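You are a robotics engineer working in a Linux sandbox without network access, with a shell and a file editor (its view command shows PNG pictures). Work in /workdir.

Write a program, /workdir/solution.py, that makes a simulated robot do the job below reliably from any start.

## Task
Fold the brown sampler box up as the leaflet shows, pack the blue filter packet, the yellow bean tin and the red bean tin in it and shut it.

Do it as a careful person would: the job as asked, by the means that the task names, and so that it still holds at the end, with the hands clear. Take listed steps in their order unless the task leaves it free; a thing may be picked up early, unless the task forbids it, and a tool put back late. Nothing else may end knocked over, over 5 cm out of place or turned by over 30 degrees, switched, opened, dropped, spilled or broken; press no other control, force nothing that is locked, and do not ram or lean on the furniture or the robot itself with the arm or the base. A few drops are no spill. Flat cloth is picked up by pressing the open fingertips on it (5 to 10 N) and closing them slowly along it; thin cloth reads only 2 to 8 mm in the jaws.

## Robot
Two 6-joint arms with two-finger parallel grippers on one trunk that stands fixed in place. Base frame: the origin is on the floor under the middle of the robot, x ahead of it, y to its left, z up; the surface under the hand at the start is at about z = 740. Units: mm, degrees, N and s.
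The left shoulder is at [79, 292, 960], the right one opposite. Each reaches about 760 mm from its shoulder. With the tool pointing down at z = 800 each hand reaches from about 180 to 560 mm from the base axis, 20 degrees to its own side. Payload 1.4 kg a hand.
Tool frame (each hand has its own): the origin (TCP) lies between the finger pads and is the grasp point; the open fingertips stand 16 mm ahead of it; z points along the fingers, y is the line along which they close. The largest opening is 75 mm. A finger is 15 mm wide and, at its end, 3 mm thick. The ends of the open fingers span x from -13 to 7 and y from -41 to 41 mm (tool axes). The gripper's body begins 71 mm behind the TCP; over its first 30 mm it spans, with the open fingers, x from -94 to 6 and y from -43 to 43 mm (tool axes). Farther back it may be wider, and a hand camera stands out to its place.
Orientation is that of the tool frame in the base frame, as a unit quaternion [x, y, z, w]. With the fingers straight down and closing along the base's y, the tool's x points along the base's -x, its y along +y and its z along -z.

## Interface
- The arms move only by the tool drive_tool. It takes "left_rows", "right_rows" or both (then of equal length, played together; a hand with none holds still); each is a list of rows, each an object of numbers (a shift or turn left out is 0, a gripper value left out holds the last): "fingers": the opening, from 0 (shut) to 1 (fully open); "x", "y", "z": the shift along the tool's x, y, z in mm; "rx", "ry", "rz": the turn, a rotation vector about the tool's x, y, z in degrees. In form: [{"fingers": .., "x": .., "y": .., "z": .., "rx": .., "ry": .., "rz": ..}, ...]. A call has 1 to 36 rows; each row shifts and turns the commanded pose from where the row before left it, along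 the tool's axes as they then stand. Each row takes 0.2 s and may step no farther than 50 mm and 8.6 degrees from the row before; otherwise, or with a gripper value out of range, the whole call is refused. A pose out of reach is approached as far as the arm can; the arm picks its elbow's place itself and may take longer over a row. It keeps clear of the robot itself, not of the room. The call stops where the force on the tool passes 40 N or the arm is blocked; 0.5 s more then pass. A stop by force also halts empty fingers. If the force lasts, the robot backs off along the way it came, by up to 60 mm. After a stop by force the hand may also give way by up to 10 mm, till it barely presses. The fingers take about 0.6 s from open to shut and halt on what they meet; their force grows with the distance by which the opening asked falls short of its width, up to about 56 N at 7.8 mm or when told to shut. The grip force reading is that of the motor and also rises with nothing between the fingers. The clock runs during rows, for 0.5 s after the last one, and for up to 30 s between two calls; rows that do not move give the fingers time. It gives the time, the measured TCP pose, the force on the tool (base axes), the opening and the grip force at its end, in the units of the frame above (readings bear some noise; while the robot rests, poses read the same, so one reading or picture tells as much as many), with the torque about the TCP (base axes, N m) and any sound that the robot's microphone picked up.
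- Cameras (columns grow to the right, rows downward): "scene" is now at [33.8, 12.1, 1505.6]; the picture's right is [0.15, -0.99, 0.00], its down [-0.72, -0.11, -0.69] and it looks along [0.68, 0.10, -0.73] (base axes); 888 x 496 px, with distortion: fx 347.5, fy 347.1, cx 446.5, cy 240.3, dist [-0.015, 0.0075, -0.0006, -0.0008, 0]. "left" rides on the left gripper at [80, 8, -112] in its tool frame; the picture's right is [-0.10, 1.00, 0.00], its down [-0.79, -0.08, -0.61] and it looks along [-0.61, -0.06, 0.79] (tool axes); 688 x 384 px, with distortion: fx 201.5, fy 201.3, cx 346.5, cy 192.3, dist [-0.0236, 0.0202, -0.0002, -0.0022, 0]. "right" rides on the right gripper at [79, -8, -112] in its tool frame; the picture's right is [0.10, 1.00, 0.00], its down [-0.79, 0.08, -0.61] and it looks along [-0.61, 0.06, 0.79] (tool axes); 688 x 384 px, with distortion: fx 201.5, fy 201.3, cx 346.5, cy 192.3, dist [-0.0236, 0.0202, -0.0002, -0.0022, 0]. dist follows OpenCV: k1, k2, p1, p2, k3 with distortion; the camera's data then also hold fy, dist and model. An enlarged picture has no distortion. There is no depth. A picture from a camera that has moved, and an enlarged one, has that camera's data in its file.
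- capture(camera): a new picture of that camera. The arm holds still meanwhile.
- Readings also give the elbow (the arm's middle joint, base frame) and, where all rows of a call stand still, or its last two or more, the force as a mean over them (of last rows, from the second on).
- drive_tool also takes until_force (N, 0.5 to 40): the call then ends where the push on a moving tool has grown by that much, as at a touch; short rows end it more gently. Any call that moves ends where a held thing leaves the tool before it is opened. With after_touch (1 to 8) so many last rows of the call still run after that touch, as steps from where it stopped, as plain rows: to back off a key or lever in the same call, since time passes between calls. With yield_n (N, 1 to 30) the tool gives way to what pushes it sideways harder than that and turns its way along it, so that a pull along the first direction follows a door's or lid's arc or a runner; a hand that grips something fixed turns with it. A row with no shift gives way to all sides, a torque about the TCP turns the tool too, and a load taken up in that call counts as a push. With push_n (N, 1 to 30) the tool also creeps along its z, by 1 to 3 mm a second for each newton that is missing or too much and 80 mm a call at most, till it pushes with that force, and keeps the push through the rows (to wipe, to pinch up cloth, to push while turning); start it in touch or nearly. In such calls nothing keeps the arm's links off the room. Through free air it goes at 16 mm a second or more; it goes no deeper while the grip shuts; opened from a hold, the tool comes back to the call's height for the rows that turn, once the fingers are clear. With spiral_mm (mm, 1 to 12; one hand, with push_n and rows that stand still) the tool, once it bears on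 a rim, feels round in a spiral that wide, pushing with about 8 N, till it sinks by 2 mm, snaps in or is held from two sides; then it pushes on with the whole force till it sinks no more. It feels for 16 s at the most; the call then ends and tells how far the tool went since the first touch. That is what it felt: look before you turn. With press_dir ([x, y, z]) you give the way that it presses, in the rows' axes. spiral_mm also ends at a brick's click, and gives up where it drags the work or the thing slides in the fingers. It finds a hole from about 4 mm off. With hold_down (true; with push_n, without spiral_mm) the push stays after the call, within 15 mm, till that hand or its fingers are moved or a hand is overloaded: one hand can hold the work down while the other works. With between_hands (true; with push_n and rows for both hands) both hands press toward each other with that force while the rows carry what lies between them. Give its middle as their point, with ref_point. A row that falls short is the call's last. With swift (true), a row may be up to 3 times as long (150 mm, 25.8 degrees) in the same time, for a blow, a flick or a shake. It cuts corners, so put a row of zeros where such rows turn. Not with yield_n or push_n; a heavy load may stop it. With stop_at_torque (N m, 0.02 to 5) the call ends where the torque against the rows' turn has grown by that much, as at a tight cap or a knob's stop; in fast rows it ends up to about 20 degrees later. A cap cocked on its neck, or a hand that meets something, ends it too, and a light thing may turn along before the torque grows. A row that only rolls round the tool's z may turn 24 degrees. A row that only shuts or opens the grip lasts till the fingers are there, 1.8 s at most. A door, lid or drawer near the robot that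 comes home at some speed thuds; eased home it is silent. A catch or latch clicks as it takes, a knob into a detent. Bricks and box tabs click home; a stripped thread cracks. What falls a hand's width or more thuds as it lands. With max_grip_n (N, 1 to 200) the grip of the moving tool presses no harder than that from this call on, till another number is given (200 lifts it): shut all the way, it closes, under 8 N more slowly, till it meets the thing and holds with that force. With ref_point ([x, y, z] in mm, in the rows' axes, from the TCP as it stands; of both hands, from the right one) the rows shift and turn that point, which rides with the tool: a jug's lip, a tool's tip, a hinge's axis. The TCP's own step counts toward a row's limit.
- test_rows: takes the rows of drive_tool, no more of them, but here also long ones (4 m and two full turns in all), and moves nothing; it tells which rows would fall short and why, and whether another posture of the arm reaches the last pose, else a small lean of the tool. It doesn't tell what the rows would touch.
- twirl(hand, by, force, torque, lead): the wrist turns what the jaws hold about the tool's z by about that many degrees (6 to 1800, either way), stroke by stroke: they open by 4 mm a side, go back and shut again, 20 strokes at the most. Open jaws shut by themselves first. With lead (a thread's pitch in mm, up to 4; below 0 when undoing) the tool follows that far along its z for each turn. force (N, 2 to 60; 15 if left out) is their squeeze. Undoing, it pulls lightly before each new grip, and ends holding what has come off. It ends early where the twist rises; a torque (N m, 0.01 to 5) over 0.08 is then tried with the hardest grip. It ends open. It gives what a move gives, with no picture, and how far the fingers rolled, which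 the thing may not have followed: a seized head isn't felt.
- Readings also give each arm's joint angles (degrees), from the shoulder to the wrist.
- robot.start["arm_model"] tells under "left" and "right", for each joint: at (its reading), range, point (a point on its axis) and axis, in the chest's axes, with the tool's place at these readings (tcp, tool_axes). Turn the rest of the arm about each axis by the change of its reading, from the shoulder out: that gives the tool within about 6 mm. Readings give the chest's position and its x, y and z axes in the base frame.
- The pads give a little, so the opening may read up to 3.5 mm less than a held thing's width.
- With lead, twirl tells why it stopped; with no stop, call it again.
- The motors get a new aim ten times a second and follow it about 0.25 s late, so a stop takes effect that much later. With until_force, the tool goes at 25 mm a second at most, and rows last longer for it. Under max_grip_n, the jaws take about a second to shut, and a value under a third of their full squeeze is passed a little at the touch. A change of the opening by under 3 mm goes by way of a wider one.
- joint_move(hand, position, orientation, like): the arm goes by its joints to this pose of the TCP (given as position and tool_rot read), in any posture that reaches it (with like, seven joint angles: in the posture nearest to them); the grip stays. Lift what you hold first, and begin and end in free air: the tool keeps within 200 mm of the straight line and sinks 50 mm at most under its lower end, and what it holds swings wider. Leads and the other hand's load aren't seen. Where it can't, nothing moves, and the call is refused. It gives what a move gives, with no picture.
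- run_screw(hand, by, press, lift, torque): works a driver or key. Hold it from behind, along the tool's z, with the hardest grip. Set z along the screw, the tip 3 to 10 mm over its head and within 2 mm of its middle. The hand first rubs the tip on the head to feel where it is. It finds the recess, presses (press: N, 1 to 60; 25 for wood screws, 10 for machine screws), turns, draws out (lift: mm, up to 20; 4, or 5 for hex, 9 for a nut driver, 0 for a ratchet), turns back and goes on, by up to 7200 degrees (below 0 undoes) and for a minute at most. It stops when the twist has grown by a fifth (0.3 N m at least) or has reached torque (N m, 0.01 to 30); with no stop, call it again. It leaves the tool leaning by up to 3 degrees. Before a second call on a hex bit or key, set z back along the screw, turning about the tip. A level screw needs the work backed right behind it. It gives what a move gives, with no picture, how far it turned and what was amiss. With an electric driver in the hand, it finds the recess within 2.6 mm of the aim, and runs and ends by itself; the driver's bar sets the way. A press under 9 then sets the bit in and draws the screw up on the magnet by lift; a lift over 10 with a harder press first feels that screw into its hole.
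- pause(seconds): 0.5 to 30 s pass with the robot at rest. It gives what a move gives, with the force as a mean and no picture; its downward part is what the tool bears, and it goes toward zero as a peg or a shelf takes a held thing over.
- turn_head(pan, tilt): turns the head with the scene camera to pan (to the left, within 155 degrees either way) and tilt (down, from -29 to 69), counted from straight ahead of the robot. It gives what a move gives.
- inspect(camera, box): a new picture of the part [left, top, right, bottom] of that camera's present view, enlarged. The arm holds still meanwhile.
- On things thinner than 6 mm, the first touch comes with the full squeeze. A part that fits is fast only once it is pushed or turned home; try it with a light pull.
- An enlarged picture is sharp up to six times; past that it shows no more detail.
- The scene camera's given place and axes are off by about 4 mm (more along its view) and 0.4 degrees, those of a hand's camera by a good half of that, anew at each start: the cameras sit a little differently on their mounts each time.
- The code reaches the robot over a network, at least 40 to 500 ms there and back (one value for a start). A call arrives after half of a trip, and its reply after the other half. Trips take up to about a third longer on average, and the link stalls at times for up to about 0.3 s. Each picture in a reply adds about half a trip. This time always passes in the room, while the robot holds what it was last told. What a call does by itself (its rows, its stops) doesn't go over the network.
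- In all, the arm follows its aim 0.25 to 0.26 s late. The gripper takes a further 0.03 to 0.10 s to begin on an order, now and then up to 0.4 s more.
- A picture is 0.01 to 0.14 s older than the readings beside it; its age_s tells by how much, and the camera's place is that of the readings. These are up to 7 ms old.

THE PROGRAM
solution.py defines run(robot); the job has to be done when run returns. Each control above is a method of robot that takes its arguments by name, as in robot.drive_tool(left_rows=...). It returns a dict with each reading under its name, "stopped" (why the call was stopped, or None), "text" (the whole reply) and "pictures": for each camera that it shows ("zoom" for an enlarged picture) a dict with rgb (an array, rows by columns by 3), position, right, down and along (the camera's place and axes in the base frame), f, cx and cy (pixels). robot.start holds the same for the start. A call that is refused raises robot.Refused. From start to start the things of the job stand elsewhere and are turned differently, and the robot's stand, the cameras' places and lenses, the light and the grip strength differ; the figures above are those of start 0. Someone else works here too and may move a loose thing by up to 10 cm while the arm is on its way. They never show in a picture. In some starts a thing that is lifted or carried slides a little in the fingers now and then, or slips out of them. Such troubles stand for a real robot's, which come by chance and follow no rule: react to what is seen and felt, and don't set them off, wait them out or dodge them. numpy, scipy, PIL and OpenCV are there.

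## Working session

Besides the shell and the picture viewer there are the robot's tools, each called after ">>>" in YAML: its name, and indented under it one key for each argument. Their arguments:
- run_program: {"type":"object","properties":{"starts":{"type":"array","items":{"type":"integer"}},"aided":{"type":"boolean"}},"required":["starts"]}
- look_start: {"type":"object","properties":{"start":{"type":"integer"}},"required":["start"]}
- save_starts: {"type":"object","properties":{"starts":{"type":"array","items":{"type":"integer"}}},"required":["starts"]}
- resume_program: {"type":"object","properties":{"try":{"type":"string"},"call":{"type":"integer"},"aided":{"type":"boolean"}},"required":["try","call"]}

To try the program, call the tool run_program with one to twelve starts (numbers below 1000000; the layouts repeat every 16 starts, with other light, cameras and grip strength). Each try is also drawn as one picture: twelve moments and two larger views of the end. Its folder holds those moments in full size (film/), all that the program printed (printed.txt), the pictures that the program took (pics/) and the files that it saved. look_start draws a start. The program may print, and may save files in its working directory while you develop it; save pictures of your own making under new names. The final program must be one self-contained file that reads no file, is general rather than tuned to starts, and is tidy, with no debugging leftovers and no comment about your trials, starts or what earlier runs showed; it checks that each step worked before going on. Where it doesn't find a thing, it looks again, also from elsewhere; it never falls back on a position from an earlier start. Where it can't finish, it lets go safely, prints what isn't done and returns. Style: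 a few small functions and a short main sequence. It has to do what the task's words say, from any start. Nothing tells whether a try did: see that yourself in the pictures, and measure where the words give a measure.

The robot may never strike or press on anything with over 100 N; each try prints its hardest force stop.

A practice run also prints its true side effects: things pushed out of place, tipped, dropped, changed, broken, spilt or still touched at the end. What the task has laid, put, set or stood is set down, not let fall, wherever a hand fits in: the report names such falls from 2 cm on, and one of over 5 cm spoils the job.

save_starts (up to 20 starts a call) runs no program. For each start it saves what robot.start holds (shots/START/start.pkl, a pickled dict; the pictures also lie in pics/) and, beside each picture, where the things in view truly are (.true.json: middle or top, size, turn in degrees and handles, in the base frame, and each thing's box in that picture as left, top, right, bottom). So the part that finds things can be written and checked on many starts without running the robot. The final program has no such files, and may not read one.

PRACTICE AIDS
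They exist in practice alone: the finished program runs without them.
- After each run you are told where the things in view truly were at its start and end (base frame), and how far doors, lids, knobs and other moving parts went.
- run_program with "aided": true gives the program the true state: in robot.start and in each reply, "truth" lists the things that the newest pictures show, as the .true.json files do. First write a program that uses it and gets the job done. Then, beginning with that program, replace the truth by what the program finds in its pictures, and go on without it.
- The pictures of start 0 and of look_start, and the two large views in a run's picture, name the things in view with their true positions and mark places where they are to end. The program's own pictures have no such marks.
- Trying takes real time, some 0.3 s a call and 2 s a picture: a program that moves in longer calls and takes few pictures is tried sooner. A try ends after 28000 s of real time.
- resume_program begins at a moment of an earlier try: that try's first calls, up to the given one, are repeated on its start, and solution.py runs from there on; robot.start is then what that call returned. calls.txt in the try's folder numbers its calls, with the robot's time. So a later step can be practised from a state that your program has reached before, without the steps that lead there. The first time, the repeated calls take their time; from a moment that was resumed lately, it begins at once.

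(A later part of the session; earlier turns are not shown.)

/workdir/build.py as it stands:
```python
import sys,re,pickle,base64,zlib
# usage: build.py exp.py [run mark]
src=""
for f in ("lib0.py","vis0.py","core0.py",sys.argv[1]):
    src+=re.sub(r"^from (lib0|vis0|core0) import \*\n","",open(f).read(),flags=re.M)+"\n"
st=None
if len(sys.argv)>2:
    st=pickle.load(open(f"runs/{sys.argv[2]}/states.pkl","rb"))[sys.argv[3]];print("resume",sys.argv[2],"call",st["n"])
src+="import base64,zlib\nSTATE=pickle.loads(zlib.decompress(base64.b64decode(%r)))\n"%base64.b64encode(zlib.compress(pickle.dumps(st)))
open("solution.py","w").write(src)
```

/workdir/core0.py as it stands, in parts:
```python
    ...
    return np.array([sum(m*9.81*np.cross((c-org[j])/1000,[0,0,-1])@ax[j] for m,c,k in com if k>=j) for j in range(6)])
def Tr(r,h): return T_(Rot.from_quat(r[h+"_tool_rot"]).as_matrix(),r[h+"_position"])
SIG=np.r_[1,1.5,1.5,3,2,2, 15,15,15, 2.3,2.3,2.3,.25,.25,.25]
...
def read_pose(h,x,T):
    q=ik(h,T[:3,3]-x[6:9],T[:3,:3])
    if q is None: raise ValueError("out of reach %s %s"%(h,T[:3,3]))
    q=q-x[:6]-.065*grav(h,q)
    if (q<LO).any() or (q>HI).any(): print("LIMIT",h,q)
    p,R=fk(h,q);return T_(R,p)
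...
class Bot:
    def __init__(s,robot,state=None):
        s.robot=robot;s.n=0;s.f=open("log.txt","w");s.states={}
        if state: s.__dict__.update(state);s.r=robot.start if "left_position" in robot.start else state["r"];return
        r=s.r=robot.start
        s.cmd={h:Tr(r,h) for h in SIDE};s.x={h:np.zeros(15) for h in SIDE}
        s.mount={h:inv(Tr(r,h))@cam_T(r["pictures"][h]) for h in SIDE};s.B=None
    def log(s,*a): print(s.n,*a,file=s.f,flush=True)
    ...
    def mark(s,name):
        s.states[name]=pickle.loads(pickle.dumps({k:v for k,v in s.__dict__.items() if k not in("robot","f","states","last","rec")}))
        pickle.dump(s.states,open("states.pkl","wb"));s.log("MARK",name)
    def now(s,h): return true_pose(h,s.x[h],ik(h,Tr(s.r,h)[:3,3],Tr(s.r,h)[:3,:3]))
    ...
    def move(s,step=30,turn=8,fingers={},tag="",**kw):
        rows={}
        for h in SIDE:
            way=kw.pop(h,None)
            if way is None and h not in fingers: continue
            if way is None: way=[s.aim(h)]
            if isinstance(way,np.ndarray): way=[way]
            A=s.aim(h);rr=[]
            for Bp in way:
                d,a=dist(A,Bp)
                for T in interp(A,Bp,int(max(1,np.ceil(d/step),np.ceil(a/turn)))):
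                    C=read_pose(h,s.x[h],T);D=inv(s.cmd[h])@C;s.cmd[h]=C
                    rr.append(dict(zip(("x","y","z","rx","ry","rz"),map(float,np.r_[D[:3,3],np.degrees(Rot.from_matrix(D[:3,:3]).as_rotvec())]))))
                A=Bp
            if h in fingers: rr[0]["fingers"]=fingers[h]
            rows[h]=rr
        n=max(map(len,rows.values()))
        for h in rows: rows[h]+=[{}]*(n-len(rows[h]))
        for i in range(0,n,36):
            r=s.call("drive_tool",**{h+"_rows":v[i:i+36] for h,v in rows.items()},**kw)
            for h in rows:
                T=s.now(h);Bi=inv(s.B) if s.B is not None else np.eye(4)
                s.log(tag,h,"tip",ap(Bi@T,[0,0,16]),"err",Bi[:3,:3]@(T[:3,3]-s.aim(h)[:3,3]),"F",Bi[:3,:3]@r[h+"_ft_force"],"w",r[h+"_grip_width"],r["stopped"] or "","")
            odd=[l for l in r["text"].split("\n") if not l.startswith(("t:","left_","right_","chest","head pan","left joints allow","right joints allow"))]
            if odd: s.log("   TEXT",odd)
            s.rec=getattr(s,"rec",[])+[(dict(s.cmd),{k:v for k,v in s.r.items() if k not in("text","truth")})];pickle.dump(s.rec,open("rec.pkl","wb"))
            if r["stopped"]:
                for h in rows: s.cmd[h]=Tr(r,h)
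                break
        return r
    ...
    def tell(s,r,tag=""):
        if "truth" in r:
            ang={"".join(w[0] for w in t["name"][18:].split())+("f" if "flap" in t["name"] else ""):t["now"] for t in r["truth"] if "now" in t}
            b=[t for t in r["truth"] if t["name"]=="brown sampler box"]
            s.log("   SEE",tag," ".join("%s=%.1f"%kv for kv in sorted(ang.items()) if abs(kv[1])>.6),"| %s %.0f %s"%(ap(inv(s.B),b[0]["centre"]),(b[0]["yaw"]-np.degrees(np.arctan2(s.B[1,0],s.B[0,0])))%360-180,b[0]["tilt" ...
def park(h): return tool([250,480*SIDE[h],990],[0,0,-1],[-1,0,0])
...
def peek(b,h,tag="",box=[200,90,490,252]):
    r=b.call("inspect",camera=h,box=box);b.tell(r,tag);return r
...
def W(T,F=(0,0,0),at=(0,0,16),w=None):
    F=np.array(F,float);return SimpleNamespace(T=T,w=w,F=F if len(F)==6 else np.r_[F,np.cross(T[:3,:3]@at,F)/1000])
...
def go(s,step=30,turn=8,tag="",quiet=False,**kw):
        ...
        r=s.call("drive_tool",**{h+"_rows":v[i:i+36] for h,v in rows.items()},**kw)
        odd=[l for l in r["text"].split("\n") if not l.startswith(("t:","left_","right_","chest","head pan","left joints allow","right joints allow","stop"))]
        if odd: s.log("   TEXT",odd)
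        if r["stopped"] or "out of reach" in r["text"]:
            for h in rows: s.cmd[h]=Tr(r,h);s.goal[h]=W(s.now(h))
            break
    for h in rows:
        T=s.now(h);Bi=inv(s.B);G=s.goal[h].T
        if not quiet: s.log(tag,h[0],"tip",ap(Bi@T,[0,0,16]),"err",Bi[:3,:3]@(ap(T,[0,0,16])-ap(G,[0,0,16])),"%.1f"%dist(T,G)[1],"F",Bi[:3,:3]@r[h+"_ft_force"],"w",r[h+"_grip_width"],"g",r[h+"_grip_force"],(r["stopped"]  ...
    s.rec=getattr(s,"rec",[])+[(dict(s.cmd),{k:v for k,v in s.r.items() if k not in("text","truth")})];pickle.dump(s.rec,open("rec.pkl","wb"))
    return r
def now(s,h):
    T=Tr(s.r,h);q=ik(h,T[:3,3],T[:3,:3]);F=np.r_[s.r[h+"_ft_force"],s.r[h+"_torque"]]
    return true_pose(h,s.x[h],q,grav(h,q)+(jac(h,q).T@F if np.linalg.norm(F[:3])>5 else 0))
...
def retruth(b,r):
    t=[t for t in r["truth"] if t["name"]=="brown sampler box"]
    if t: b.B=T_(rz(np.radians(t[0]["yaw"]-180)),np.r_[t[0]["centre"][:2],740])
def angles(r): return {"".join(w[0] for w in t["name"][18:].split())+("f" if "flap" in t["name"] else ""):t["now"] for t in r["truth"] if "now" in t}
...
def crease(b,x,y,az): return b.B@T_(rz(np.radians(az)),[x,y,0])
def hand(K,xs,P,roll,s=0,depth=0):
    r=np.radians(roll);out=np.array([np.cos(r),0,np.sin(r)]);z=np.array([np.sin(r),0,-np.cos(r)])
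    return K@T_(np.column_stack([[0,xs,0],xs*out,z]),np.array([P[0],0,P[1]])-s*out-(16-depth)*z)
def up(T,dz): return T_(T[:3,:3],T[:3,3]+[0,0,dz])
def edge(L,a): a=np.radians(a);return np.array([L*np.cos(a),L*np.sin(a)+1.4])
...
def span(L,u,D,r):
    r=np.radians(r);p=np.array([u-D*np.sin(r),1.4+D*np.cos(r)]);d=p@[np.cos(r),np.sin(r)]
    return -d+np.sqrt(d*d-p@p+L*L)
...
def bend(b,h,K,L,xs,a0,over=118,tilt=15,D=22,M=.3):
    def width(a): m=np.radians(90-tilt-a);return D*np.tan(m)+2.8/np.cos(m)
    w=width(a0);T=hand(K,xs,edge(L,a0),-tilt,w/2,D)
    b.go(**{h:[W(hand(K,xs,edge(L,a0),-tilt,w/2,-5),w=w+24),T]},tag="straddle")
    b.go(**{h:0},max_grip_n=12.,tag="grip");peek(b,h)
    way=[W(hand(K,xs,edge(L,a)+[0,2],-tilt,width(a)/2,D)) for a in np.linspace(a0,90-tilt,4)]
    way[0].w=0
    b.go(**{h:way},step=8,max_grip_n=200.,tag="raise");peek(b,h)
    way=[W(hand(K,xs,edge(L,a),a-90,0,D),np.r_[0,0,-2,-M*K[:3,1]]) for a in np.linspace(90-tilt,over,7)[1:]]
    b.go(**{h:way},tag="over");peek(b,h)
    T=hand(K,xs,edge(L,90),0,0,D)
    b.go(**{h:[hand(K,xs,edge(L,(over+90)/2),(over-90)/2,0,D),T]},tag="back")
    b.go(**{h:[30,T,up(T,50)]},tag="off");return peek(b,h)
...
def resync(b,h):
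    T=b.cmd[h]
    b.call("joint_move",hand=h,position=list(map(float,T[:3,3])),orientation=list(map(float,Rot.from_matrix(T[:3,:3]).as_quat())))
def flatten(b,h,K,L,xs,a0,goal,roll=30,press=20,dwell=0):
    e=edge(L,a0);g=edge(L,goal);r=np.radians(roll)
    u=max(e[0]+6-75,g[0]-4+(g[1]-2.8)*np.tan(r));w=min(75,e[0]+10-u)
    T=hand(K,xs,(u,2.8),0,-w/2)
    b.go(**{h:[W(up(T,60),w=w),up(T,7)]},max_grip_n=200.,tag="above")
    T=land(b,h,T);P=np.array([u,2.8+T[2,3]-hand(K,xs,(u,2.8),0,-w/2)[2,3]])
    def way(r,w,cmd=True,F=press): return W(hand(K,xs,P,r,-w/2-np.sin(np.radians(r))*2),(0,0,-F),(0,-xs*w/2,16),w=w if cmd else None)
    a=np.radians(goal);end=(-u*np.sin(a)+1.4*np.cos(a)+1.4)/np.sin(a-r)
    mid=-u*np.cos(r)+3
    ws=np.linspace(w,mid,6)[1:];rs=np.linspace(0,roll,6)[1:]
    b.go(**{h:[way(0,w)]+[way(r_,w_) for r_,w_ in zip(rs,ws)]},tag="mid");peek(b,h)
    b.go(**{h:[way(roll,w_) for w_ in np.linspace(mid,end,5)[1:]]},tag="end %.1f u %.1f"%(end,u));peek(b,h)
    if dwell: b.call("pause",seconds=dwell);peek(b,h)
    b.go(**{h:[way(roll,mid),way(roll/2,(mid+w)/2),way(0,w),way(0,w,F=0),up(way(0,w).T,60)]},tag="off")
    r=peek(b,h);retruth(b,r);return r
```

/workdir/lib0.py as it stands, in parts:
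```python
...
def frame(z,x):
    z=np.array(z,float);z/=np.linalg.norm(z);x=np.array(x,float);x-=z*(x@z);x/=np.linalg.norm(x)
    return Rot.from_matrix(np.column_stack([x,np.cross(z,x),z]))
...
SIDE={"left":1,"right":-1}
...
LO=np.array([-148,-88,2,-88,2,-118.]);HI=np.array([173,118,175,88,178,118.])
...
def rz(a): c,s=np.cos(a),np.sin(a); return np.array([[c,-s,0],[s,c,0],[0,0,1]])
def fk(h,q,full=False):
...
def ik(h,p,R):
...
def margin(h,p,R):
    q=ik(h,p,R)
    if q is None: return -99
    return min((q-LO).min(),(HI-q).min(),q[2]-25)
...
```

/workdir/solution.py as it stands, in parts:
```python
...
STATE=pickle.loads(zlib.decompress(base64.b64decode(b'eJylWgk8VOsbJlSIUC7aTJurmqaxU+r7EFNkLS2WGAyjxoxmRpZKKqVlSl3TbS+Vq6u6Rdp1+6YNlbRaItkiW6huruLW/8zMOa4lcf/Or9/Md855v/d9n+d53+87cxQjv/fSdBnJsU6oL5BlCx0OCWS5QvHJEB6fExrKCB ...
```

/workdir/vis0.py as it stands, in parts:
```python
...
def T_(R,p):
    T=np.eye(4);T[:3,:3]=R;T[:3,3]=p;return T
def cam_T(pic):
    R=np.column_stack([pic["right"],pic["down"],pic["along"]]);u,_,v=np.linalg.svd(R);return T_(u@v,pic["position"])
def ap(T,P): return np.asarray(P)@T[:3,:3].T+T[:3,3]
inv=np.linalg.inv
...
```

View /workdir/runs/002_start0/pics/003_zoom.png

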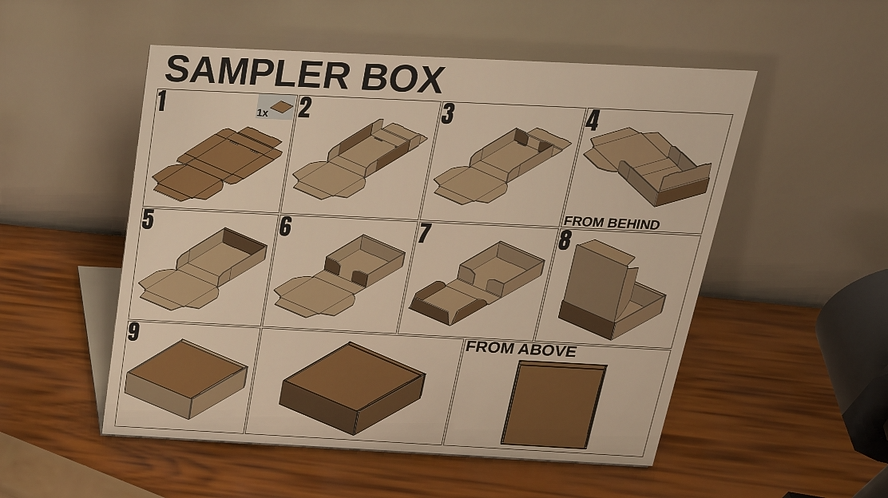

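```bash
cd /workdir; cat >> core0.py <<'EOF'

def pinch(b,h,K,L,xs,a0,grip=8,first=14,press=25,roll=38,turn=8,gap=7,inward=0,look=True):
    e=edge(L,a0);w=75;T=hand(K,xs,(e[0]+gap,0),-2.2,w/2)
    b.go(**{h:[W(up(T,e[1]+25),w=w),up(T,7)]},max_grip_n=200.,tag="above",quiet=True)
    T=land(b,h,T)
    b.go(**{h:W(T,(0,0,-press))},tag="press")
    b.go(**{h:L-8},max_grip_n=float(first),tag="squeeze")
    w=b.r[h+"_grip_width"];at=np.array([0,-xs*(w/2+2),16]);P=ap(inv(K)@b.now(h),at)[[0,2]]
    u=e[0]-w-2;D=max(0,e[1]-2.5);way=[]
    for r in np.linspace(0,roll,int(np.ceil(roll/turn))+1)[1:]:
        v=span(L,u,D,r);way.append(W(hand(K,xs,P,r,-v/2-1),np.array([0,0,-press])-inward*K[:3,0],at))
    b.go(**{h:way},max_grip_n=float(grip),turn=8.4,tag="roll u %.1f v %.1f"%(u,v))
    if look: peek(b,h)
    b.go(**{h:[W(hand(K,xs,P,roll,-v/2),(0,0,-8),at,w=75),hand(K,xs,P+[-4,6],roll,-39),hand(K,xs,P+[-4,12],15,-39)]},max_grip_n=200.,tag="release",quiet=True)
    r=peek(b,h);retruth(b,r);return r
def land(b,h,T):
    for dz in (-3,-5,-7,-9,-11):
        b.go(**{h:up(T,dz)},step=4,quiet=True)
        if b.r[h+"_ft_force"][2]>5: break
    b.log("land",dz,"%.1f"%(b.now(h)[2,3]-T[2,3]),b.r[h+"_ft_force"])
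    return up(T,b.now(h)[2,3]-T[2,3])
def rise(b,h,z=130):
    T=b.goal[h].T;b.go(**{h:up(T,max(0,740+z-T[2,3]))},quiet=True)
PAN=dict(rs=(-86.5,-30,180,53,1),ls=(86.5,-60,0,53,-1),rlw=(-82,-245,180,44.7,-1),llw=(82,-245,0,44.7,-1),lff=(0,-316.5,-90,44.1,-1))
def over(b,h,name):
    x,y,az,L,xs=PAN[name];K=crease(b,x,y,az);rise(b,h);b.go(**{h:hand(K,xs,(20,110),0)},step=45,quiet=True);return K,L,xs
EOF
cat > e7.py <<'EOF'
def run(robot):
    b=Bot(robot,STATE);h="right";b.go(right=75)
    for name,kw in (("rs",dict(grip=8)),("ls",dict(grip=8)),("llw",dict(grip=5)),("rlw",dict(grip=14)),("lff",dict(grip=8,press=18,first=12))):
        over(b,h,name);a=0
        for i in range(2):
            x,y,az,L,xs=PAN[name];b.log("TRY",name,kw)
            a=angles(pinch(b,h,crease(b,x,y,az),L,xs,a,**kw)).get(name,a)
    b.mark("end")
EOF
python3 build.py e7.py 006_start6 cal
```

```text
resume 006_start6 call 48
```

>>> resume_program:
  try: "006_start6"
  call: 48
  aided: true

```text
start 6: the program ran to its end; ended at 254 s after 101 calls; force stops 6, the hardest at 44 N; side effects: none; picture: runs/023_start6/film.png
truly, at the start (base frame, mm): brown sampler box middle [429.0, -128.0, 741.0], turned 177.0 degrees; blue filter packet middle [647.0, -15.0, 749.0], turned -3.0 degrees; brown sampler box inside top [429.0, -130.0, 743.0], turned 177.0 degrees; yellow bean tin middle [262.0, 92.0, 750.0], turned 103.0 degrees; red bean tin middle [657.0, 79.0, 750.0], turned -140.0 degrees; brown sampler box right side middle [316.0, -122.0, 741.0], turned to 0.0 degrees (shut 90.0, open 0.0); brown sampler box right back ear middle [310.0, -239.0, 741.0], turned to 0.0 degrees (shut 90.0, open 0.0); brown sampler box back wall middle [423.0, -246.0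, 741.0], turned to -0.0 degrees (shut 90.0, open 0.0); brown sampler box right front ear middle [323.0, -5.0, 741.0], turned to -0.0 degrees (shut 90.0, open 0.0); brown sampler box front wall middle [436.0, -10.0, 741.0], turned to -0.0 degrees (shut 90.0, open 0.0); brown sampler box left side middle [542.0, -135.0, 741.0], turned to 0.0 degrees (shut 90.0, open 0.0); brown sampler box left back ear middle [535.0, -252.0, 741.0], turned to 0.0 degrees (shut 90.0, open 0.0); brown sampler box right lid wing middle [313.0, -357.0, 741.0], turned to 0.0 degrees (shut 90.0, open 0.0); brown sampler box inner wall middle [439.0, 49.0, 741.0], turned to -0.0 degrees (shut 90.0, open 0.0); brown sampler box wall top middle [438.0, 20.0, 741.0], turned to -0.0 degrees (shut 90.0, open 0.0); brown sampler box lid middle [416.0, -359.0, 741.0], turned to 0.0 degrees (shut 90.0, open 0.0)
truly, at the end (base frame, mm): brown sampler box middle [426.0, -133.0, 742.0], turned 173.0 degrees; blue filter packet middle [647.0, -15.0, 749.0], turned -3.0 degrees; brown sampler box inside top [426.0, -134.0, 743.0], turned 173.0 degrees; yellow bean tin middle [262.0, 92.0, 750.0], turned 103.0 degrees; red bean tin middle [657.0, 79.0, 750.0], turned -140.0 degrees; brown sampler box lid flap middle [383.0, -469.0, 745.0], turned to 9.1 degrees (shut 90.0, open 0.0); brown sampler box lid middle [397.0, -362.0, 741.0], turned to 0.0 degrees (shut 90.0, open 0.0); brown sampler box right lid wing middle [294.0, -353.0, 742.0], turned to 0.3 degrees (shut 90.0, open 0.0); brown sampler box left lid wing middle [498.0, -379.0, 742.0], turned to 0.5 degrees (shut 90.0, open 0.0); brown sampler box back wall middle [411.0, -250.0, 742.0], turned to -0.0 degrees (shut 90.0, open 0.0);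 brown sampler box right back ear middle [301.0, -235.0, 752.0], turned to 0.2 degrees (shut 90.0, open 0.0); brown sampler box left back ear middle [521.0, -263.0, 752.0], turned to 0.1 degrees (shut 90.0, open 0.0); leaflet middle [656.0, -408.0, 873.0], turned -95.0 degrees; brown sampler box right side middle [316.0, -119.0, 752.0], turned to 22.6 degrees (shut 90.0, open 0.0); brown sampler box left side middle [536.0, -147.0, 752.0], turned to 24.0 degrees (shut 90.0, open 0.0); brown sampler box front wall middle [441.0, -15.0, 742.0], turned to 0.0 degrees (shut 90.0, open 0.0)
truly, parts that move: brown sampler box right side turns from 90 (shut) to 0 (open) degrees: 0 at the start, 0 to 22.8 on the way, 22.6 at the end; brown sampler box right back ear turns from 90 (shut) to 0 (open) degrees: 0 at the start, 0 to 0.2 on the way, 0.2 at the end; brown sampler box back wall turns from 90 (shut) to 0 (open) degrees: -0 at the start, -0.2 to 0.3 on the way, -0 at the end; brown sampler box right front ear turns from 90 (shut) to 0 (open) degrees: -0 at the start, -0 to -0 on the way, 0 at the end; brown sampler box front wall turns from 90 (shut) to 0 (open) degrees: -0 at the start, -0 to 0.4 on the way, 0 at the end; brown sampler box left side turns from 90 (shut) to 0 (open) degrees: 0 at the start, 0 to 52.5 on the way, 24 at the end; brown sampler box left back ear turns from 90 (shut) to 0 (open) degrees: 0 at the start, 0 to 0.1 on the way, 0.1 at the end; brown sampler box right lid wing turns from 90 (shut) to 0 (open) degrees: 0 at the start, 0 to 0.3 on the way, 0.3 at the end
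```

```bash
cd /workdir; cut -c1-170 runs/023_start6/log.txt
```

```text
49  r tip [-160.1 -362.1  249.2] err [-1.1 -0.9 -0.8] 0.1 F [-0.3 -0.1  0.3] w 75.1 g 0.1 
51 TRY rs {'grip': 8}
54 land -5 -1.0 [-0.1, 1.7, 9.0]
55 press r tip [-109.5  -29.1    0.1] err [-0.5  0.9 -0.4] 0.4 F [ 3.   0.2 23.8] w 74.7 g 0.1 
56 squeeze r tip [-108.7  -28.6    0.7] err [0.3 1.4 0.3] 0.3 F [-0.3  1.2 26.3] w 66.0 g 10.0 
57 roll u -15.0 v 62.9 r tip [-93.8 -29.4  16.1] err [ 5.6  0.6 -5.9] 1.5 F [-0.5 -1.1 21.2] w 46.9 g 0.2 
58    SEE  rs=5.2 | [-5.2  0.1  1. ] 0 0
60    SEE  rs=5.2 | [-5.2  0.1  1. ] 0 0
60 TRY rs {'grip': 8}
63 land -5 -1.2 [-0.6, 0.4, 9.3]
64 press r tip [-108.4  -28.4    0.3] err [0.4 1.6 0.1] 0.5 F [-0.4  0.9 27.4] w 74.5 g 0.0 
65 squeeze r tip [-108.   -28.1    0.6] err [0.9 1.9 0.4] 0.5 F [-1.2  0.8 26.3] w 65.7 g 11.5 
66 roll u -14.9 v 62.0 r tip [-104.9  -32.5   23.4] err [0. 0. 0.] 0.0 F [-1.8 -0.8  1.5] w 50.2 g 0.1 stopped in row 6 (right hand): the force on the tool passed its lim
67    SEE  rs=22.8 | [0. 0. 1.] 0 0
69    SEE  rs=22.8 | [3.  0.2 1. ] -1 0
71 TRY ls {'grip': 8}
76 land -9 -1.6 [0.8, 0.5, 7.7]
77 press r tip [113.6 -55.7   0.5] err [4.6 4.3 0.7] 1.5 F [ 1.2  1.2 29.6] w 75.0 g 0.1 
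78 squeeze r tip [110.  -55.9   0.3] err [1.  4.1 0.5] 1.0 F [ 3.   1.1 28.8] w 65.8 g 14.3 
79 roll u -14.8 v 62.8 r tip [ 92.2 -57.2  12. ] err [-8.4  2.8 -9.4] 2.1 F [-12.6   4.2  33.3] w 48.5 g 0.0 
80    SEE  ls=6.0 rs=22.8 | [3.  0.2 1. ] 1 0
82    SEE  ls=6.0 rs=22.8 | [ 5.1 -0.6  1. ] 0 0
82 TRY ls {'grip': 8}
84 land -3 2.2 [-1.9, 0.5, 5.2]
85 press r tip [111.9 -54.8   0.5] err [ 3.2  5.2 -3.1] 1.5 F [ 2.6  1.  25. ] w 74.9 g 0.1 
86 squeeze r tip [110.3 -54.9   0.5] err [ 1.6  5.1 -3.1] 1.3 F [ 1.1  1.7 24.3] w 67.9 g 10.3 
87 roll u -17.2 v 63.2 r tip [ 96.7 -56.7  14.9] err [-3.4  3.3 -6.8] 1.0 F [-6.   2.5 28. ] w 57.9 g 4.8 
88    SEE  ls=52.5 rs=22.8 | [1.  0.1 1. ] 1 0
90    SEE  ls=24.1 rs=22.8 | [2.  0.1 1. ] 1 0
92 TRY llw {'grip': 5}
95 land -5 -2.3 [-1.7, 1.1, 7.5]
96 press r tip [  98.7 -243.6   -3.4] err [ 2.4  1.4 -2.6] 0.5 F [ 1.   0.1 28.1] w 74.7 g 0.0 
97 squeeze r tip [  96.7 -244.7   -0.5] err [0. 0. 0.] 0.0 F [3.  2.2 9.3] w 62.9 g 5.2 stopped in row 1 (right hand): the force on the tool passed its limit at 40 N (the
98 roll u -20.2 v 57.7 r tip [  94.3 -248.1   20.4] err [0. 0. 0.] 0.0 F [-1.8  0.   7. ] w 60.6 g 0.1 stopped in row 9 (right hand): the force on the tool passed its lim
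99    SEE  llw=1.4 ls=24.1 rs=22.7 | [ 3.1 -1.8  2. ] 0 0
101    SEE  llw=1.4 ls=24.1 rs=22.6 | [-2.   0.9  2. ] -2 0
101 TRY llw {'grip': 5}
103 land -3 4.3 [-1.8, 4.3, 23.1]
104 press r tip [  82.7 -241.3    1.1] err [-13.5   3.7  -4.7] 3.5 F [-1.2  2.3 35.4] w 74.0 g 0.1 
105 squeeze r tip [  97.4 -241.3   -3. ] err [ 1.1  3.7 -8.8] 0.8 F [-0.5  2.  29.4] w 38.0 g 0.0 
106 roll u 4.7 v 40.1 r tip [ 106.  -244.3    9. ] err [0. 0. 0.] 0.0 F [-2.5  1.2  9.5] w 35.5 g 0.0 stopped in row 6 (right hand): the force on the tool passed its limi
107    SEE  ls=24.1 rs=22.6 | [ 2.1 -0.8  2. ] 1 0
109    SEE  ls=24.1 rs=22.6 | [-8.3  3.3  2. ] -4 0
110 LIMIT right -59.126002446802545
111    TEXT ['right hand out of reach, approached as far as the arm can: row 11 (row 11: joint 6 at its end (1 is at the shoulder); short by 2.0 mm and 7.0 degrees)']
111 TRY rlw {'grip': 14}
111 LIMIT right -60.01266425945565
112    TEXT ['right hand out of reach, approached as far as the arm can: row 8 (row 8: joint 6 at its end (1 is at the shoulder); short by 2.0 mm and 7.0 degrees)']
112 LIMIT right -58.90066248372125
113    TEXT ['right hand out of reach, approached as far as the arm can: row 9 (row 9: joint 6 at its end (1 is at the shoulder); short by 3.0 mm and 7.0 degrees)']
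113 LIMIT right -59.56113488425112
114    TEXT ['right hand out of reach, approached as far as the arm can: row 8 (row 8: joint 6 at its end (1 is at the shoulder); short by 3.0 mm and 7.0 degrees)']
114 LIMIT right -61.31059839401277
115    TEXT ["right hand out of reach, approached as far as the arm can: row 4 (row 4: the arm would meet the robot's body; short by 3.0 mm and 0.0 degrees)"]
115 LIMIT right -61.25995987575382
116    TEXT ["right hand out of reach, approached as far as the arm can: row 1 (row 1: the arm would meet the robot's body; short by 4.0 mm and 0.0 degrees)"]
116 LIMIT right -61.25995987575382
117    TEXT ["right hand out of reach, approached as far as the arm can: row 1 (row 1: the arm would meet the robot's body; short by 4.0 mm and 0.0 degrees)"]
117 land -11 24.0 [1.3, -1.7, 0.0]
117 LIMIT right -59.51128664793541
118    TEXT ["right hand out of reach, approached as far as the arm can: row 1 (row 1: the arm would meet the robot's body; short by 5.0 mm and 0.0 degrees)"]
118 press r tip [-146.1 -308.7   25.4] err [0. 0. 0.] 0.0 F [ 1.1  0.2 -1. ] w 75.1 g 0.0 
118 LIMIT right 0.9966860554946209
119 squeeze r tip [-145.8 -309.    25.9] err [ 0.3 -0.3  0.5] 0.5 F [ 0.7  0.3 -0.1] w 57.9 g 0.1 
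119 LIMIT right -58.123484215101456
120    TEXT ["right hand out of reach, approached as far as the arm can: row 2 (row 2: the arm would meet the robot's body; short by 10.0 mm and 1.0 degrees)"]
120 roll u -15.2 v 54.6 r tip [-158.6 -307.2   26.3] err [0. 0. 0.] 0.0 F [2.2 0.4 0.6] w 38.6 g 0.2 
121    SEE  ls=24.1 rs=22.6 | [0. 0. 2.] 0 0
121 LIMIT right -58.40004701982352
122    TEXT ["right hand out of reach, approached as far as the arm can: row 2 (row 2: the arm would meet the robot's body; short by 5.0 mm and 2.0 degrees)"]
123    SEE  ls=24.1 rs=22.6 | [0. 0. 2.] 0 0
123 TRY rlw {'grip': 14}
123 LIMIT right -61.10881427922672
124    TEXT ['right hand out of reach, approached as far as the arm can: row 9 (row 9: joint 6 at its end (1 is at the shoulder); short by 3.0 mm and 7.0 degrees)']
124 LIMIT right -59.19389286683793
125    TEXT ['right hand out of reach, approached as far as the arm can: row 9 (row 9: joint 6 at its end (1 is at the shoulder); short by 3.0 mm and 8.0 degrees)']
125 land -3 21.6 [13.0, -0.5, 6.2]
125 LIMIT right -60.15912395474152
126    TEXT ['right hand out of reach, approached as far as the arm can: row 8 (row 8: joint 6 at its end (1 is at the shoulder); short by 3.0 mm and 7.0 degrees)']
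126 press r tip [-149.9 -315.9   24.5] err [0. 0. 0.] 0.0 F [21.   2.8  8.3] w 72.9 g 0.1 
126 LIMIT right 0.7450379584090001
127 squeeze r tip [-169.5 -318.2   21.1] err [-19.7  -2.3  -3.5] 4.9 F [ 9.  -2.8 -0.8] w 43.5 g 0.0 
127 LIMIT right -59.28044455325056
128    TEXT ['right hand out of reach, approached as far as the arm can: row 7 (row 7: joint 6 at its end (1 is at the shoulder); short by 3.0 mm and 7.0 degrees)']
128 roll u -0.8 v 44.4 r tip [-153.8 -311.7   32.3] err [0. 0. 0.] 0.0 F [ 0.5 -0.2  0.2] w 34.0 g 0.1 stopped in row 7 (right hand): the force on the tool passed its lim
129    SEE  ls=24.1 rs=22.6 | [0. 0. 2.] 0 0
129 LIMIT right -58.789695270080756
130    TEXT ['right hand out of reach, approached as far as the arm can: row 1 (row 1: joint 6 at its end (1 is at the shoulder); short by 8.0 mm and 4.0 degrees)']
131    SEE  ls=24.1 rs=22.6 | [0. 0. 2.] 0 0
131 LIMIT right -1.9583203349357063
133 TRY lff {'grip': 8, 'press': 18, 'first': 12}
135 land -3 0.0 [4.4, 1.5, 16.6]
136 press r tip [ -33.2 -334.7   -0.1] err [-33.2  -4.5  -1.6] 7.6 F [-6.4 -3.2 19.8] w 74.6 g 0.1 
137 squeeze r tip [ -31.8 -333.3    0. ] err [-31.8  -3.2  -1.4] 7.0 F [-4.7 -1.7 20.9] w 64.8 g 7.6 
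138 roll u -22.7 v 58.5 r tip [ -28.5 -319.7   15.5] err [-28.5   3.1  -3.8] 7.1 F [-4.7  1.3 21. ] w 43.7 g 0.1 
139    SEE  lff=0.9 ls=24.0 rs=22.6 | [ 0.6 -4.   2. ] 1 0
141    SEE  lff=0.9 ls=24.0 rs=22.6 | [ 2.6 -3.6  2. ] 2 0
141 TRY lff {'grip': 8, 'press': 18, 'first': 12}
143 land -3 -1.4 [-1.7, 1.4, 14.3]
144 press r tip [  -2.9 -331.5   -0.1] err [-2.9 -1.4 -0.1] 1.1 F [ 1.2  4.1 29.3] w 74.4 g 0.1 
145 squeeze r tip [  -2.4 -333.5   -0.3] err [-2.4 -3.4 -0.4] 1.3 F [ 2.4 -0.6 29.8] w 68.4 g 10.6 
146 roll u -26.3 v 60.4 r tip [  -0.6 -318.    16.9] err [-0.6  3.9 -2.7] 0.7 F [ 0.8  6.5 27.1] w 46.6 g 0.0 
147    SEE  lff=9.1 ls=24.0 rs=22.6 | [ 0.7 -6.   2. ] 0 0
149    SEE  lff=9.1 ls=24.0 rs=22.6 | [ 0.6 -5.   2. ] 0 0
149 MARK end
```

```bash
cd /workdir; cat > core1.py <<'EOF'
from vis0 import *
import time
from types import SimpleNamespace
STIFF=np.array([350,350,400,15,15,12.])
SIG=np.r_[1,1.5,1.5,3,2,2, 15,15,15, 2.3,2.3,2.3,.25,.25,.25]
def axes(h,q):
    P,A=fk(h,q,True);s=SIDE[h]
    return P,A,[np.array([0,0,-s]),A[0][:,1],A[0][:,1],A[0][:,1],s*A[3][:,2],-s*A[4][:,0]]
def grav(h,q):
    P,A,ax=axes(h,q)
    com=[(1.5,(P[1]+P[2])/2,1),(1.0,(P[2]+P[3])/2,2),(.45,P[4],3),(.4,P[4]+A[4]@[30,0,0],4),(.65,P[4]+A[5]@[80,0,-10],5)]
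    org=[P[0],P[1],P[2],P[3],P[4],P[4]]
    return np.array([sum(m*9.81*np.cross((c-org[j])/1000,[0,0,-1])@ax[j] for m,c,k in com if k>=j) for j in range(6)])
def jac(h,q):
    P,A,ax=axes(h,q);org=[P[0],P[1],P[2],P[3],P[4],P[4]]
    return np.array([np.r_[np.cross(a,(P[5]-o)/1000),a] for a,o in zip(ax,org)]).T
def Tr(r,h): return T_(Rot.from_quat(r[h+"_tool_rot"]).as_matrix(),r[h+"_position"])
def true_pose(h,x,q,g=None):
    p,R=fk(h,q+x[:6]+.065*(grav(h,q) if g is None else g));return T_(R,p+x[6:9])
def interp(A,B,n):
    rv=Rot.from_matrix(A[:3,:3].T@B[:3,:3]).as_rotvec()
    return [T_(A[:3,:3]@Rot.from_rotvec(rv*t).as_matrix(),A[:3,3]*(1-t)+B[:3,3]*t) for t in np.arange(1,n+1)/n]
def dist(A,B): return np.linalg.norm(A[:3,3]-B[:3,3]),np.degrees(Rot.from_matrix(A[:3,:3].T@B[:3,:3]).magnitude())
def tool(tip,z,x,at=(0,0,16)):
    R=frame(z,x).as_matrix();return T_(R,np.asarray(tip,float)-R@at)
def up(T,dz): return T_(T[:3,:3],T[:3,3]+[0,0,dz])
def W(T,F=(0,0,0),at=(0,0,16),w=None):
    F=np.array(F,float);return SimpleNamespace(T=T,w=w,F=F if len(F)==6 else np.r_[F,np.cross(T[:3,:3]@at,F)/1000])
def command(h,x,T,F=np.zeros(6)):
    q=ik(h,T[:3,3]-x[6:9],T[:3,:3])
    if q is None: raise ValueError("out of reach %s %s"%(h,T[:3,3]))
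    tau=jac(h,q).T@F
    q=q-x[:6]-.065*(grav(h,q)-tau)+np.degrees(tau/STIFF)
    p,R=fk(h,np.clip(q,LO+1.5,HI-1.5));return T_(R,p),q
def within(h,x,T):
    tip=ap(T,[0,0,16]);out=tip-[60,300*SIDE[h],0];ax=np.cross([0,0,-1],out);ax/=np.linalg.norm(ax)
    for a in range(0,70):
        R=Rot.from_rotvec(ax*np.radians(a)).as_matrix()@T[:3,:3];U=T_(R,tip-R@[0,0,16])
        q=ik(h,U[:3,3]-x[6:9],R)
        if q is not None and q[2]-x[2]>28 and q[3]-x[3]<86: return U
    return T
def angles(r): return {"".join(w[0] for w in t["name"][18:].split())+("f" if "flap" in t["name"] else ""):t["now"] for t in r["truth"] if "now" in t}
class Bot:
    def __init__(s,robot,state=None):
        s.robot=robot;s.n=0;s.f=open("log.txt","w");s.states={};s.goal={};s.ang={};s.rec=[];s.t0=time.time()
        if state: s.__dict__.update(state);s.r=robot.start if "left_position" in robot.start else state["r"];return
        r=s.r=robot.start
        s.cmd={h:Tr(r,h) for h in SIDE};s.x={h:np.zeros(15) for h in SIDE}
        s.mount={h:inv(Tr(r,h))@cam_T(r["pictures"][h]) for h in SIDE};s.B=np.eye(4)
    def log(s,*a): print(s.n,*a,file=s.f,flush=True)
    def call(s,name,**kw):
        r=getattr(s.robot,name)(**kw);s.n+=1
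        if "left_position" in r: s.r={k:v for k,v in r.items() if k!="pictures"}
        s.last=r;return r
    def mark(s,name):
        s.states[name]=pickle.loads(pickle.dumps({k:v for k,v in s.__dict__.items() if k not in("robot","f","states","last","rec","t0")}))
        pickle.dump(s.states,open("states.pkl","wb"));s.log("MARK",name,"t %.0f real %.0f"%(s.r["t"],time.time()-s.t0))
    def now(s,h):
        T=Tr(s.r,h);q=ik(h,T[:3,3],T[:3,:3]);F=np.r_[s.r[h+"_ft_force"],s.r[h+"_torque"]]
        return true_pose(h,s.x[h],q,grav(h,q)+(jac(h,q).T@F if np.linalg.norm(F[:3])>5 else 0))
    def aim(s,h): return s.goal.get(h) or W(true_pose(h,s.x[h],ik(h,s.cmd[h][:3,3],s.cmd[h][:3,:3])))
    def say(s,h,tag):
        T=s.now(h);Bi=inv(s.B);G=s.aim(h).T;r=s.r
        s.log(tag,h[0],"tip",ap(Bi@T,[0,0,16]),"e",Bi[:3,:3]@(ap(T,[0,0,16])-ap(G,[0,0,16])),"%.1f"%dist(T,G)[1],"F",(Bi[:3,:3]@r[h+"_ft_force"]).round().astype(int),"w",r[h+"_grip_width"],"g",r[h+"_grip_force"],(r["stopped"] or "")[:60])
    def go(s,step=30,turn=8,tag="",**kw):
        rows={}
        for h in SIDE:
            way=kw.pop(h,None)
            if way is None: continue
            if not isinstance(way,list): way=[way]
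            A=s.aim(h);rr=[];worst=99
            for Bp in way:
                if isinstance(Bp,np.ndarray): Bp=W(Bp)
                if not isinstance(Bp,SimpleNamespace): Bp=W(A.T,A.F,w=Bp)
                d,a=dist(A.T,Bp.T);n=int(max(1,np.ceil(d/step),np.ceil(a/turn),np.abs(A.F-Bp.F)[:3].max()/5));k=len(rr)
                for i,T in enumerate(interp(A.T,Bp.T,n)):
                    C,q=command(h,s.x[h],within(h,s.x[h],T),A.F+(Bp.F-A.F)*(i+1)/n);worst=min(worst,(q-LO).min(),(HI-q).min());d,a=dist(s.cmd[h],C)
                    for C in interp(s.cmd[h],C,int(max(d/49,a/8.5)/(3 if kw.get("swift") else 1))+1):
                        D=inv(s.cmd[h])@C;s.cmd[h]=C
                        rr.append(dict(zip(("x","y","z","rx","ry","rz"),map(float,np.r_[D[:3,3],np.degrees(Rot.from_matrix(D[:3,:3]).as_rotvec())]))))
                if Bp.w is not None: rr[k]["fingers"]=float(np.clip(Bp.w/75,0,1))
                A=Bp
            if worst<1: s.log("LIMIT",h,"%.1f"%worst)
            rows[h]=rr;s.goal[h]=A
        n=max(map(len,rows.values()))
        for h in rows: rows[h]+=[{}]*(n-len(rows[h]))
        for i in range(0,n,36):
            r=s.call("drive_tool",**{h+"_rows":v[i:i+36] for h,v in rows.items()},**kw)
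            odd=[l[:200] for l in r["text"].split("\n") if not l.startswith(("t:","left_","right_","chest","head pan","left joints allow","right joints allow","stop"))]
            if odd: s.log("   TEXT",odd)
            if r["stopped"] or "out of reach" in r["text"]:
                for h in rows: s.cmd[h]=Tr(r,h);s.goal[h]=W(s.now(h))
                tag+="!";break
        if tag:
            for h in rows: s.say(h,tag)
        return r
    def jump(s,h,T,tag=""):
        T=within(h,s.x[h],T);C,q=command(h,s.x[h],T)
        r=s.call("joint_move",hand=h,position=list(map(float,C[:3,3])),orientation=list(map(float,Rot.from_matrix(C[:3,:3]).as_quat())),like=list(map(float,np.insert(q,2,0))))
        s.cmd[h]=C;s.goal[h]=W(T)
        if tag or r["stopped"]: s.say(h,tag)
    def travel(s,h,T,z=120,tag=""):
        A=s.aim(h).T;dz=740+z-ap(A,[0,0,16])[2]
        if dz>5: s.go(**{h:up(A,dz)})
        s.jump(h,up(T,max(0,740+z-ap(T,[0,0,16])[2])),tag)
    def tell(s,r,tag=""):
        if "truth" in r:
            ang=angles(r);s.ang.update(ang)
            b=[t for t in r["truth"] if t["name"]=="brown sampler box"]
            s.log("   SEE",tag," ".join("%s=%.1f"%kv for kv in sorted(ang.items()) if abs(kv[1])>.6),"| %s %.0f %s"%(ap(inv(s.B),b[0]["centre"]),(b[0]["yaw"]-np.degrees(np.arctan2(s.B[1,0],s.B[0,0])))%360-180,b[0]["tilt"]) if b else "")
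def peek(b,h,tag="",box=[130,70,560,312],track=False):
    r=b.call("inspect",camera=h,box=box);b.tell(r,tag)
    t=[t for t in r["truth"] if t["name"]=="brown sampler box"]
    if t and track: b.B=T_(rz(np.radians(t[0]["yaw"]-180)),np.r_[t[0]["centre"][:2],740])
    return r
def park(h): return tool([250,480*SIDE[h],990],[0,0,-1],[-1,0,0])
def crease(b,x,y,az): return b.B@T_(rz(np.radians(az)),[x,y,0])
def hand(K,xs,P,roll,s=0,depth=0):
    r=np.radians(roll);out=np.array([np.cos(r),0,np.sin(r)]);z=np.array([np.sin(r),0,-np.cos(r)])
    return K@T_(np.column_stack([[0,xs,0],xs*out,z]),np.array([P[0],0,P[1]])-s*out-(16-depth)*z)
def edge(L,a): a=np.radians(a);return np.array([L*np.cos(a),L*np.sin(a)+1.4])
def span(L,u,D,r):
    r=np.radians(r);p=np.array([u-D*np.sin(r),1.4+D*np.cos(r)]);d=p@[np.cos(r),np.sin(r)]
    return -d+np.sqrt(d*d-p@p+L*L)
def land(b,h,T):
    for dz in (-3,-5,-7,-9,-11):
        b.go(**{h:up(T,dz)},step=4)
        if b.r[h+"_ft_force"][2]>5: break
    return up(T,b.now(h)[2,3]-T[2,3])
def best_side(b,h,K,rolls=(0,35)):
    return max((1,-1),key=lambda xs:min(margin(h,T[:3,3],T[:3,:3]) for T in [within(h,b.x[h],hand(K,xs,(10,0),r)) for r in rolls])-.01*abs(ik(h,*(lambda T:(T[:3,3],T[:3,:3]))(within(h,b.x[h],hand(K,xs,(10,0),0))))[5]))
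def pinch(b,h,K,L,xs,a0,grip=8,first=12,press=18,roll=38,turn=8,gap=7,push=False,swift=False,split=1):
    e=edge(L,a0);w=75;T=hand(K,xs,(e[0]+gap,0),-2.2,w/2)
    b.travel(h,T,70)
    b.go(**{h:[W(up(T,e[1]+25),w=w),up(T,7)]},max_grip_n=200.)
    T=land(b,h,T)
    b.go(**{h:W(T,(0,0,-press))},tag="press")
    b.go(**{h:L-8},max_grip_n=float(first),tag="squeeze")
    w=b.r[h+"_grip_width"];at=np.array([0,-xs*(w/2+2),16]);P=ap(inv(K)@b.now(h),at)[[0,2]]
    u=e[0]-w-2;D=max(0,e[1]-2.5);way=[]
    for r in np.linspace(0,roll,int(np.ceil(roll/turn))+1)[1:]:
        v=span(L,u,D,r);way.append(W(hand(K,xs,P,r,-v/2-1),(0,0,-press),at))
    n=int(np.ceil(len(way)/split))
    for i in range(0,len(way),n):
        kw=dict(swift=True) if swift else {}
        if push: kw=dict(push_n=float(press-3),press_dir=list(map(float,b.cmd[h][:3,:3].T@[0,0,-1])))
        r=b.go(**{h:way[i:i+n]},max_grip_n=float(grip),turn=turn+.4,tag="roll v %.1f"%v,**kw)
        if r["stopped"]: break
    if r["stopped"]: b.go(**{h:[75,up(b.aim(h).T,10)]},max_grip_n=200.)
    else: b.go(**{h:[W(hand(K,xs,P,roll,-v/2),(0,0,-8),at,w=75),hand(K,xs,P+[-4,8],roll,-39),hand(K,xs,P+[-4,14],15,-39)]},max_grip_n=200.)
    b.go(**{h:up(b.aim(h).T,50)})
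    return peek(b,h,track=True)
def bend(b,h,K,L,xs,a0,over=118,tilt=15,D=20,M=.3):
    def width(a): m=np.radians(90-tilt-a);return D*np.tan(m)+2.8/np.cos(m)
    D=min(D,(edge(L,a0)[1]-5)/np.cos(np.radians(tilt)))
    w=width(a0);T=hand(K,xs,edge(L,a0),-tilt,w/2,D)
    b.travel(h,T,70)
    b.go(**{h:[W(hand(K,xs,edge(L,a0),-tilt,w/2,-5),w=w+24),T]},tag="straddle")
    b.go(**{h:0},max_grip_n=12.,tag="grip")
    way=[W(hand(K,xs,edge(L,a)+[0,2],-tilt,width(a)/2,D)) for a in np.linspace(a0,90-tilt,4)]
    way[0].w=0
    b.go(**{h:way},step=8,max_grip_n=200.,tag="raise")
    way=[W(hand(K,xs,edge(L,a),a-90,0,D),np.r_[0,0,-2,-M*K[:3,1]]) for a in np.linspace(90-tilt,over,7)[1:]]
    b.go(**{h:way},tag="over");peek(b,h)
    T=hand(K,xs,edge(L,80),-10,0,D)
    b.go(**{h:[hand(K,xs,edge(L,(over+80)/2),(over+80)/2-90,0,D),T]})
    b.go(**{h:[36,T,up(T,50)]});return peek(b,h,track=True)
def flatten(b,h,K,L,xs,a0,goal,roll=28,press=16,dwell=0):
    e=edge(L,a0);g=edge(L,goal);r=np.radians(roll)
    u=max(e[0]+6-75,g[0]-4+(g[1]-2.8)*np.tan(r));w=min(75,e[0]+10-u)
    T=hand(K,xs,(u,2.8),0,-w/2)
    b.travel(h,T,70)
    b.go(**{h:[W(up(T,60),w=w),up(T,7)]},max_grip_n=200.)
    T=land(b,h,T);P=np.array([u,2.8+T[2,3]-hand(K,xs,(u,2.8),0,-w/2)[2,3]])
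    def way(r,w,cmd=True,F=press): return W(hand(K,xs,P,r,-w/2-np.sin(np.radians(r))*2),(0,0,-F),(0,-xs*w/2,16),w=w if cmd else None)
    a=np.radians(goal);end=(-u*np.sin(a)+1.4*np.cos(a)+1.4)/np.sin(a-r)
    mid=-u*np.cos(r)+3
    ws=np.linspace(w,mid,6)[1:];rs=np.linspace(0,roll,6)[1:]
    b.go(**{h:[way(0,w)]+[way(r_,w_) for r_,w_ in zip(rs,ws)]},tag="mid");peek(b,h)
    b.go(**{h:[way(roll,w_) for w_ in np.linspace(mid,end,5)[1:]]},tag="end %.1f u %.1f"%(end,u));peek(b,h)
    if dwell: b.call("pause",seconds=dwell);peek(b,h)
    b.go(**{h:[way(roll,mid),way(roll/2,(mid+w)/2),way(0,w),way(0,w,F=0),up(way(0,w).T,60)]})
    return peek(b,h,track=True)
PAN=dict(rs=(-86.5,-30,180,53),ls=(86.5,-60,0,53),rlw=(-82,-245,180,44.7),llw=(82,-245,0,44.7),lff=(0,-316.5,-90,44.1))
def act(b,h,name,fn,*a,**kw):
    x,y,az,L=PAN[name];K=crease(b,x,y,az);b.log("TRY",fn.__name__,name,a,kw)
    fn(b,h,K,L,best_side(b,h,K),b.ang.get(name,0),*a,**kw);return b.ang.get(name,0)
EOF
sed -i 's/("lib0.py","vis0.py","core0.py",sys.argv\[1\])/("lib0.py","vis0.py","core1.py",sys.argv[1])/; s/(lib0|vis0|core0)/(lib0|vis0|core0|core1)/' build.py
cat > e8.py <<'EOF'
def run(robot):
    b=Bot(robot,STATE);h="right";b.go(right=75)
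    for name,kw in (("llw",dict(swift=True,turn=14,roll=28)),("lff",dict(push=True,roll=30,grip=6))):
        for i in range(3):
            if act(b,h,name,pinch,**(kw if i==0 else dict(split=2,push=kw.get("push",False))))>18: break
    name="llw"
    act(b,h,name,bend)
    for goal,dwell in ((150,0),(150,25),(165,0),(175,0)): act(b,h,name,flatten,goal,dwell=dwell)
    b.mark("end")
EOF
python3 build.py e8.py 006_start6 cal
```

```text
resume 006_start6 call 48
```

>>> resume_program:
  try: "006_start6"
  call: 48
  aided: true

```text
start 6: the program ran to its end; ended at 285 s after 121 calls; force stops 0; side effects: none; picture: runs/024_start6/film.png
truly, at the start (base frame, mm): brown sampler box middle [429.0, -128.0, 741.0], turned 177.0 degrees; blue filter packet middle [647.0, -15.0, 749.0], turned -3.0 degrees; brown sampler box inside top [429.0, -130.0, 743.0], turned 177.0 degrees; yellow bean tin middle [262.0, 92.0, 750.0], turned 103.0 degrees; red bean tin middle [657.0, 79.0, 750.0], turned -140.0 degrees; brown sampler box right side middle [316.0, -122.0, 741.0], turned to 0.0 degrees (shut 90.0, open 0.0); brown sampler box right back ear middle [310.0, -239.0, 741.0], turned to 0.0 degrees (shut 90.0, open 0.0); brown sampler box back wall middle [423.0, -246.0, 741.0], turned to -0.0 degrees (shut 90.0, open 0.0); brown sampler box right front ear middle [323.0, -5.0, 741.0], turned to -0.0 degrees (shut 90.0, open 0.0); brown sampler box front wall middle [436.0, -10.0, 741.0], turned to -0.0 degrees (shut 90.0, open 0.0); brown sampler box left side middle [542.0, -135.0, 741.0], turned to 0.0 degrees (shut 90.0, open 0.0); brown sampler box left back ear middle [535.0, -252.0, 741.0], turned to 0.0 degrees (shut 90.0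, open 0.0); brown sampler box right lid wing middle [313.0, -357.0, 741.0], turned to 0.0 degrees (shut 90.0, open 0.0); brown sampler box inner wall middle [439.0, 49.0, 741.0], turned to -0.0 degrees (shut 90.0, open 0.0); brown sampler box wall top middle [438.0, 20.0, 741.0], turned to -0.0 degrees (shut 90.0, open 0.0); brown sampler box lid middle [416.0, -359.0, 741.0], turned to 0.0 degrees (shut 90.0, open 0.0)
truly, at the end (base frame, mm): brown sampler box middle [384.0, -111.0, 742.0], turned 164.0 degrees; blue filter packet middle [647.0, -15.0, 749.0], turned -3.0 degrees; brown sampler box inside top [384.0, -112.0, 743.0], turned 164.0 degrees; yellow bean tin middle [262.0, 92.0, 750.0], turned 103.0 degrees; red bean tin middle [657.0, 79.0, 750.0], turned -140.0 degrees; brown sampler box left lid wing middle [403.0, -361.0, 761.0], turned to 71.5 degrees (shut 90.0, open 0.0); brown sampler box lid middle [319.0, -332.0, 741.0], turned to 0.1 degrees (shut 90.0, open 0.0); brown sampler box lid flap middle [289.0, -434.0, 751.0], turned to 25.1 degrees (shut 90.0, open 0.0); brown sampler box left back ear middle [459.0, -255.0, 742.0], turned to 0.1 degrees (shut 90.0, open 0.0); brown sampler box back wall middle [351.0, -224.0, 742.0], turned to -0.1 degrees (shut 90.0, open 0.0); brown sampler box right lid wing middle [219.0, -307.0, 742.0], turned to 1.0 degrees (shut 90.0, open 0.0); brown sampler box right back ear middle [243.0, -191.0, 742.0], turned to 0.1 degrees (shut 90.0, open 0.0); leaflet middle [661.0, -409.0, 873.0], turned -94.0 degrees; brown sampler box left side middle [493.0, -142.0, 742.0], turned to 0.2 degrees (shut 90.0, open 0.0); brown sampler box right side middle [275.0, -79.0, 742.0], turned to 0.6 degrees (shut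 90.0, open 0.0); brown sampler box left front ear middle [526.0, -30.0, 742.0], turned to 0.1 degrees (shut 90.0, open 0.0)
truly, parts that move: brown sampler box right side turns from 90 (shut) to 0 (open) degrees: 0 at the start, 0 to 0.9 on the way, 0.6 at the end; brown sampler box right back ear turns from 90 (shut) to 0 (open) degrees: 0 at the start, 0 to 0.1 on the way, 0.1 at the end; brown sampler box back wall turns from 90 (shut) to 0 (open) degrees: -0 at the start, -0.3 to -0 on the way, -0.1 at the end; brown sampler box right front ear turns from 90 (shut) to 0 (open) degrees: -0 at the start, -0 to -0 on the way, -0 at the end; brown sampler box front wall turns from 90 (shut) to 0 (open) degrees: -0 at the start, -0 to -0 on the way, 0 at the end; brown sampler box left side turns from 90 (shut) to 0 (open) degrees: 0 at the start, 0 to 0.2 on the way, 0.2 at the end; brown sampler box left back ear turns from 90 (shut) to 0 (open) degrees: 0 at the start, 0 to 0.1 on the way, 0.1 at the end; brown sampler box right lid wing turns from 90 (shut) to 0 (open) degrees: 0 at the start, 0 to 1.1 on the way, 1 at the end
```

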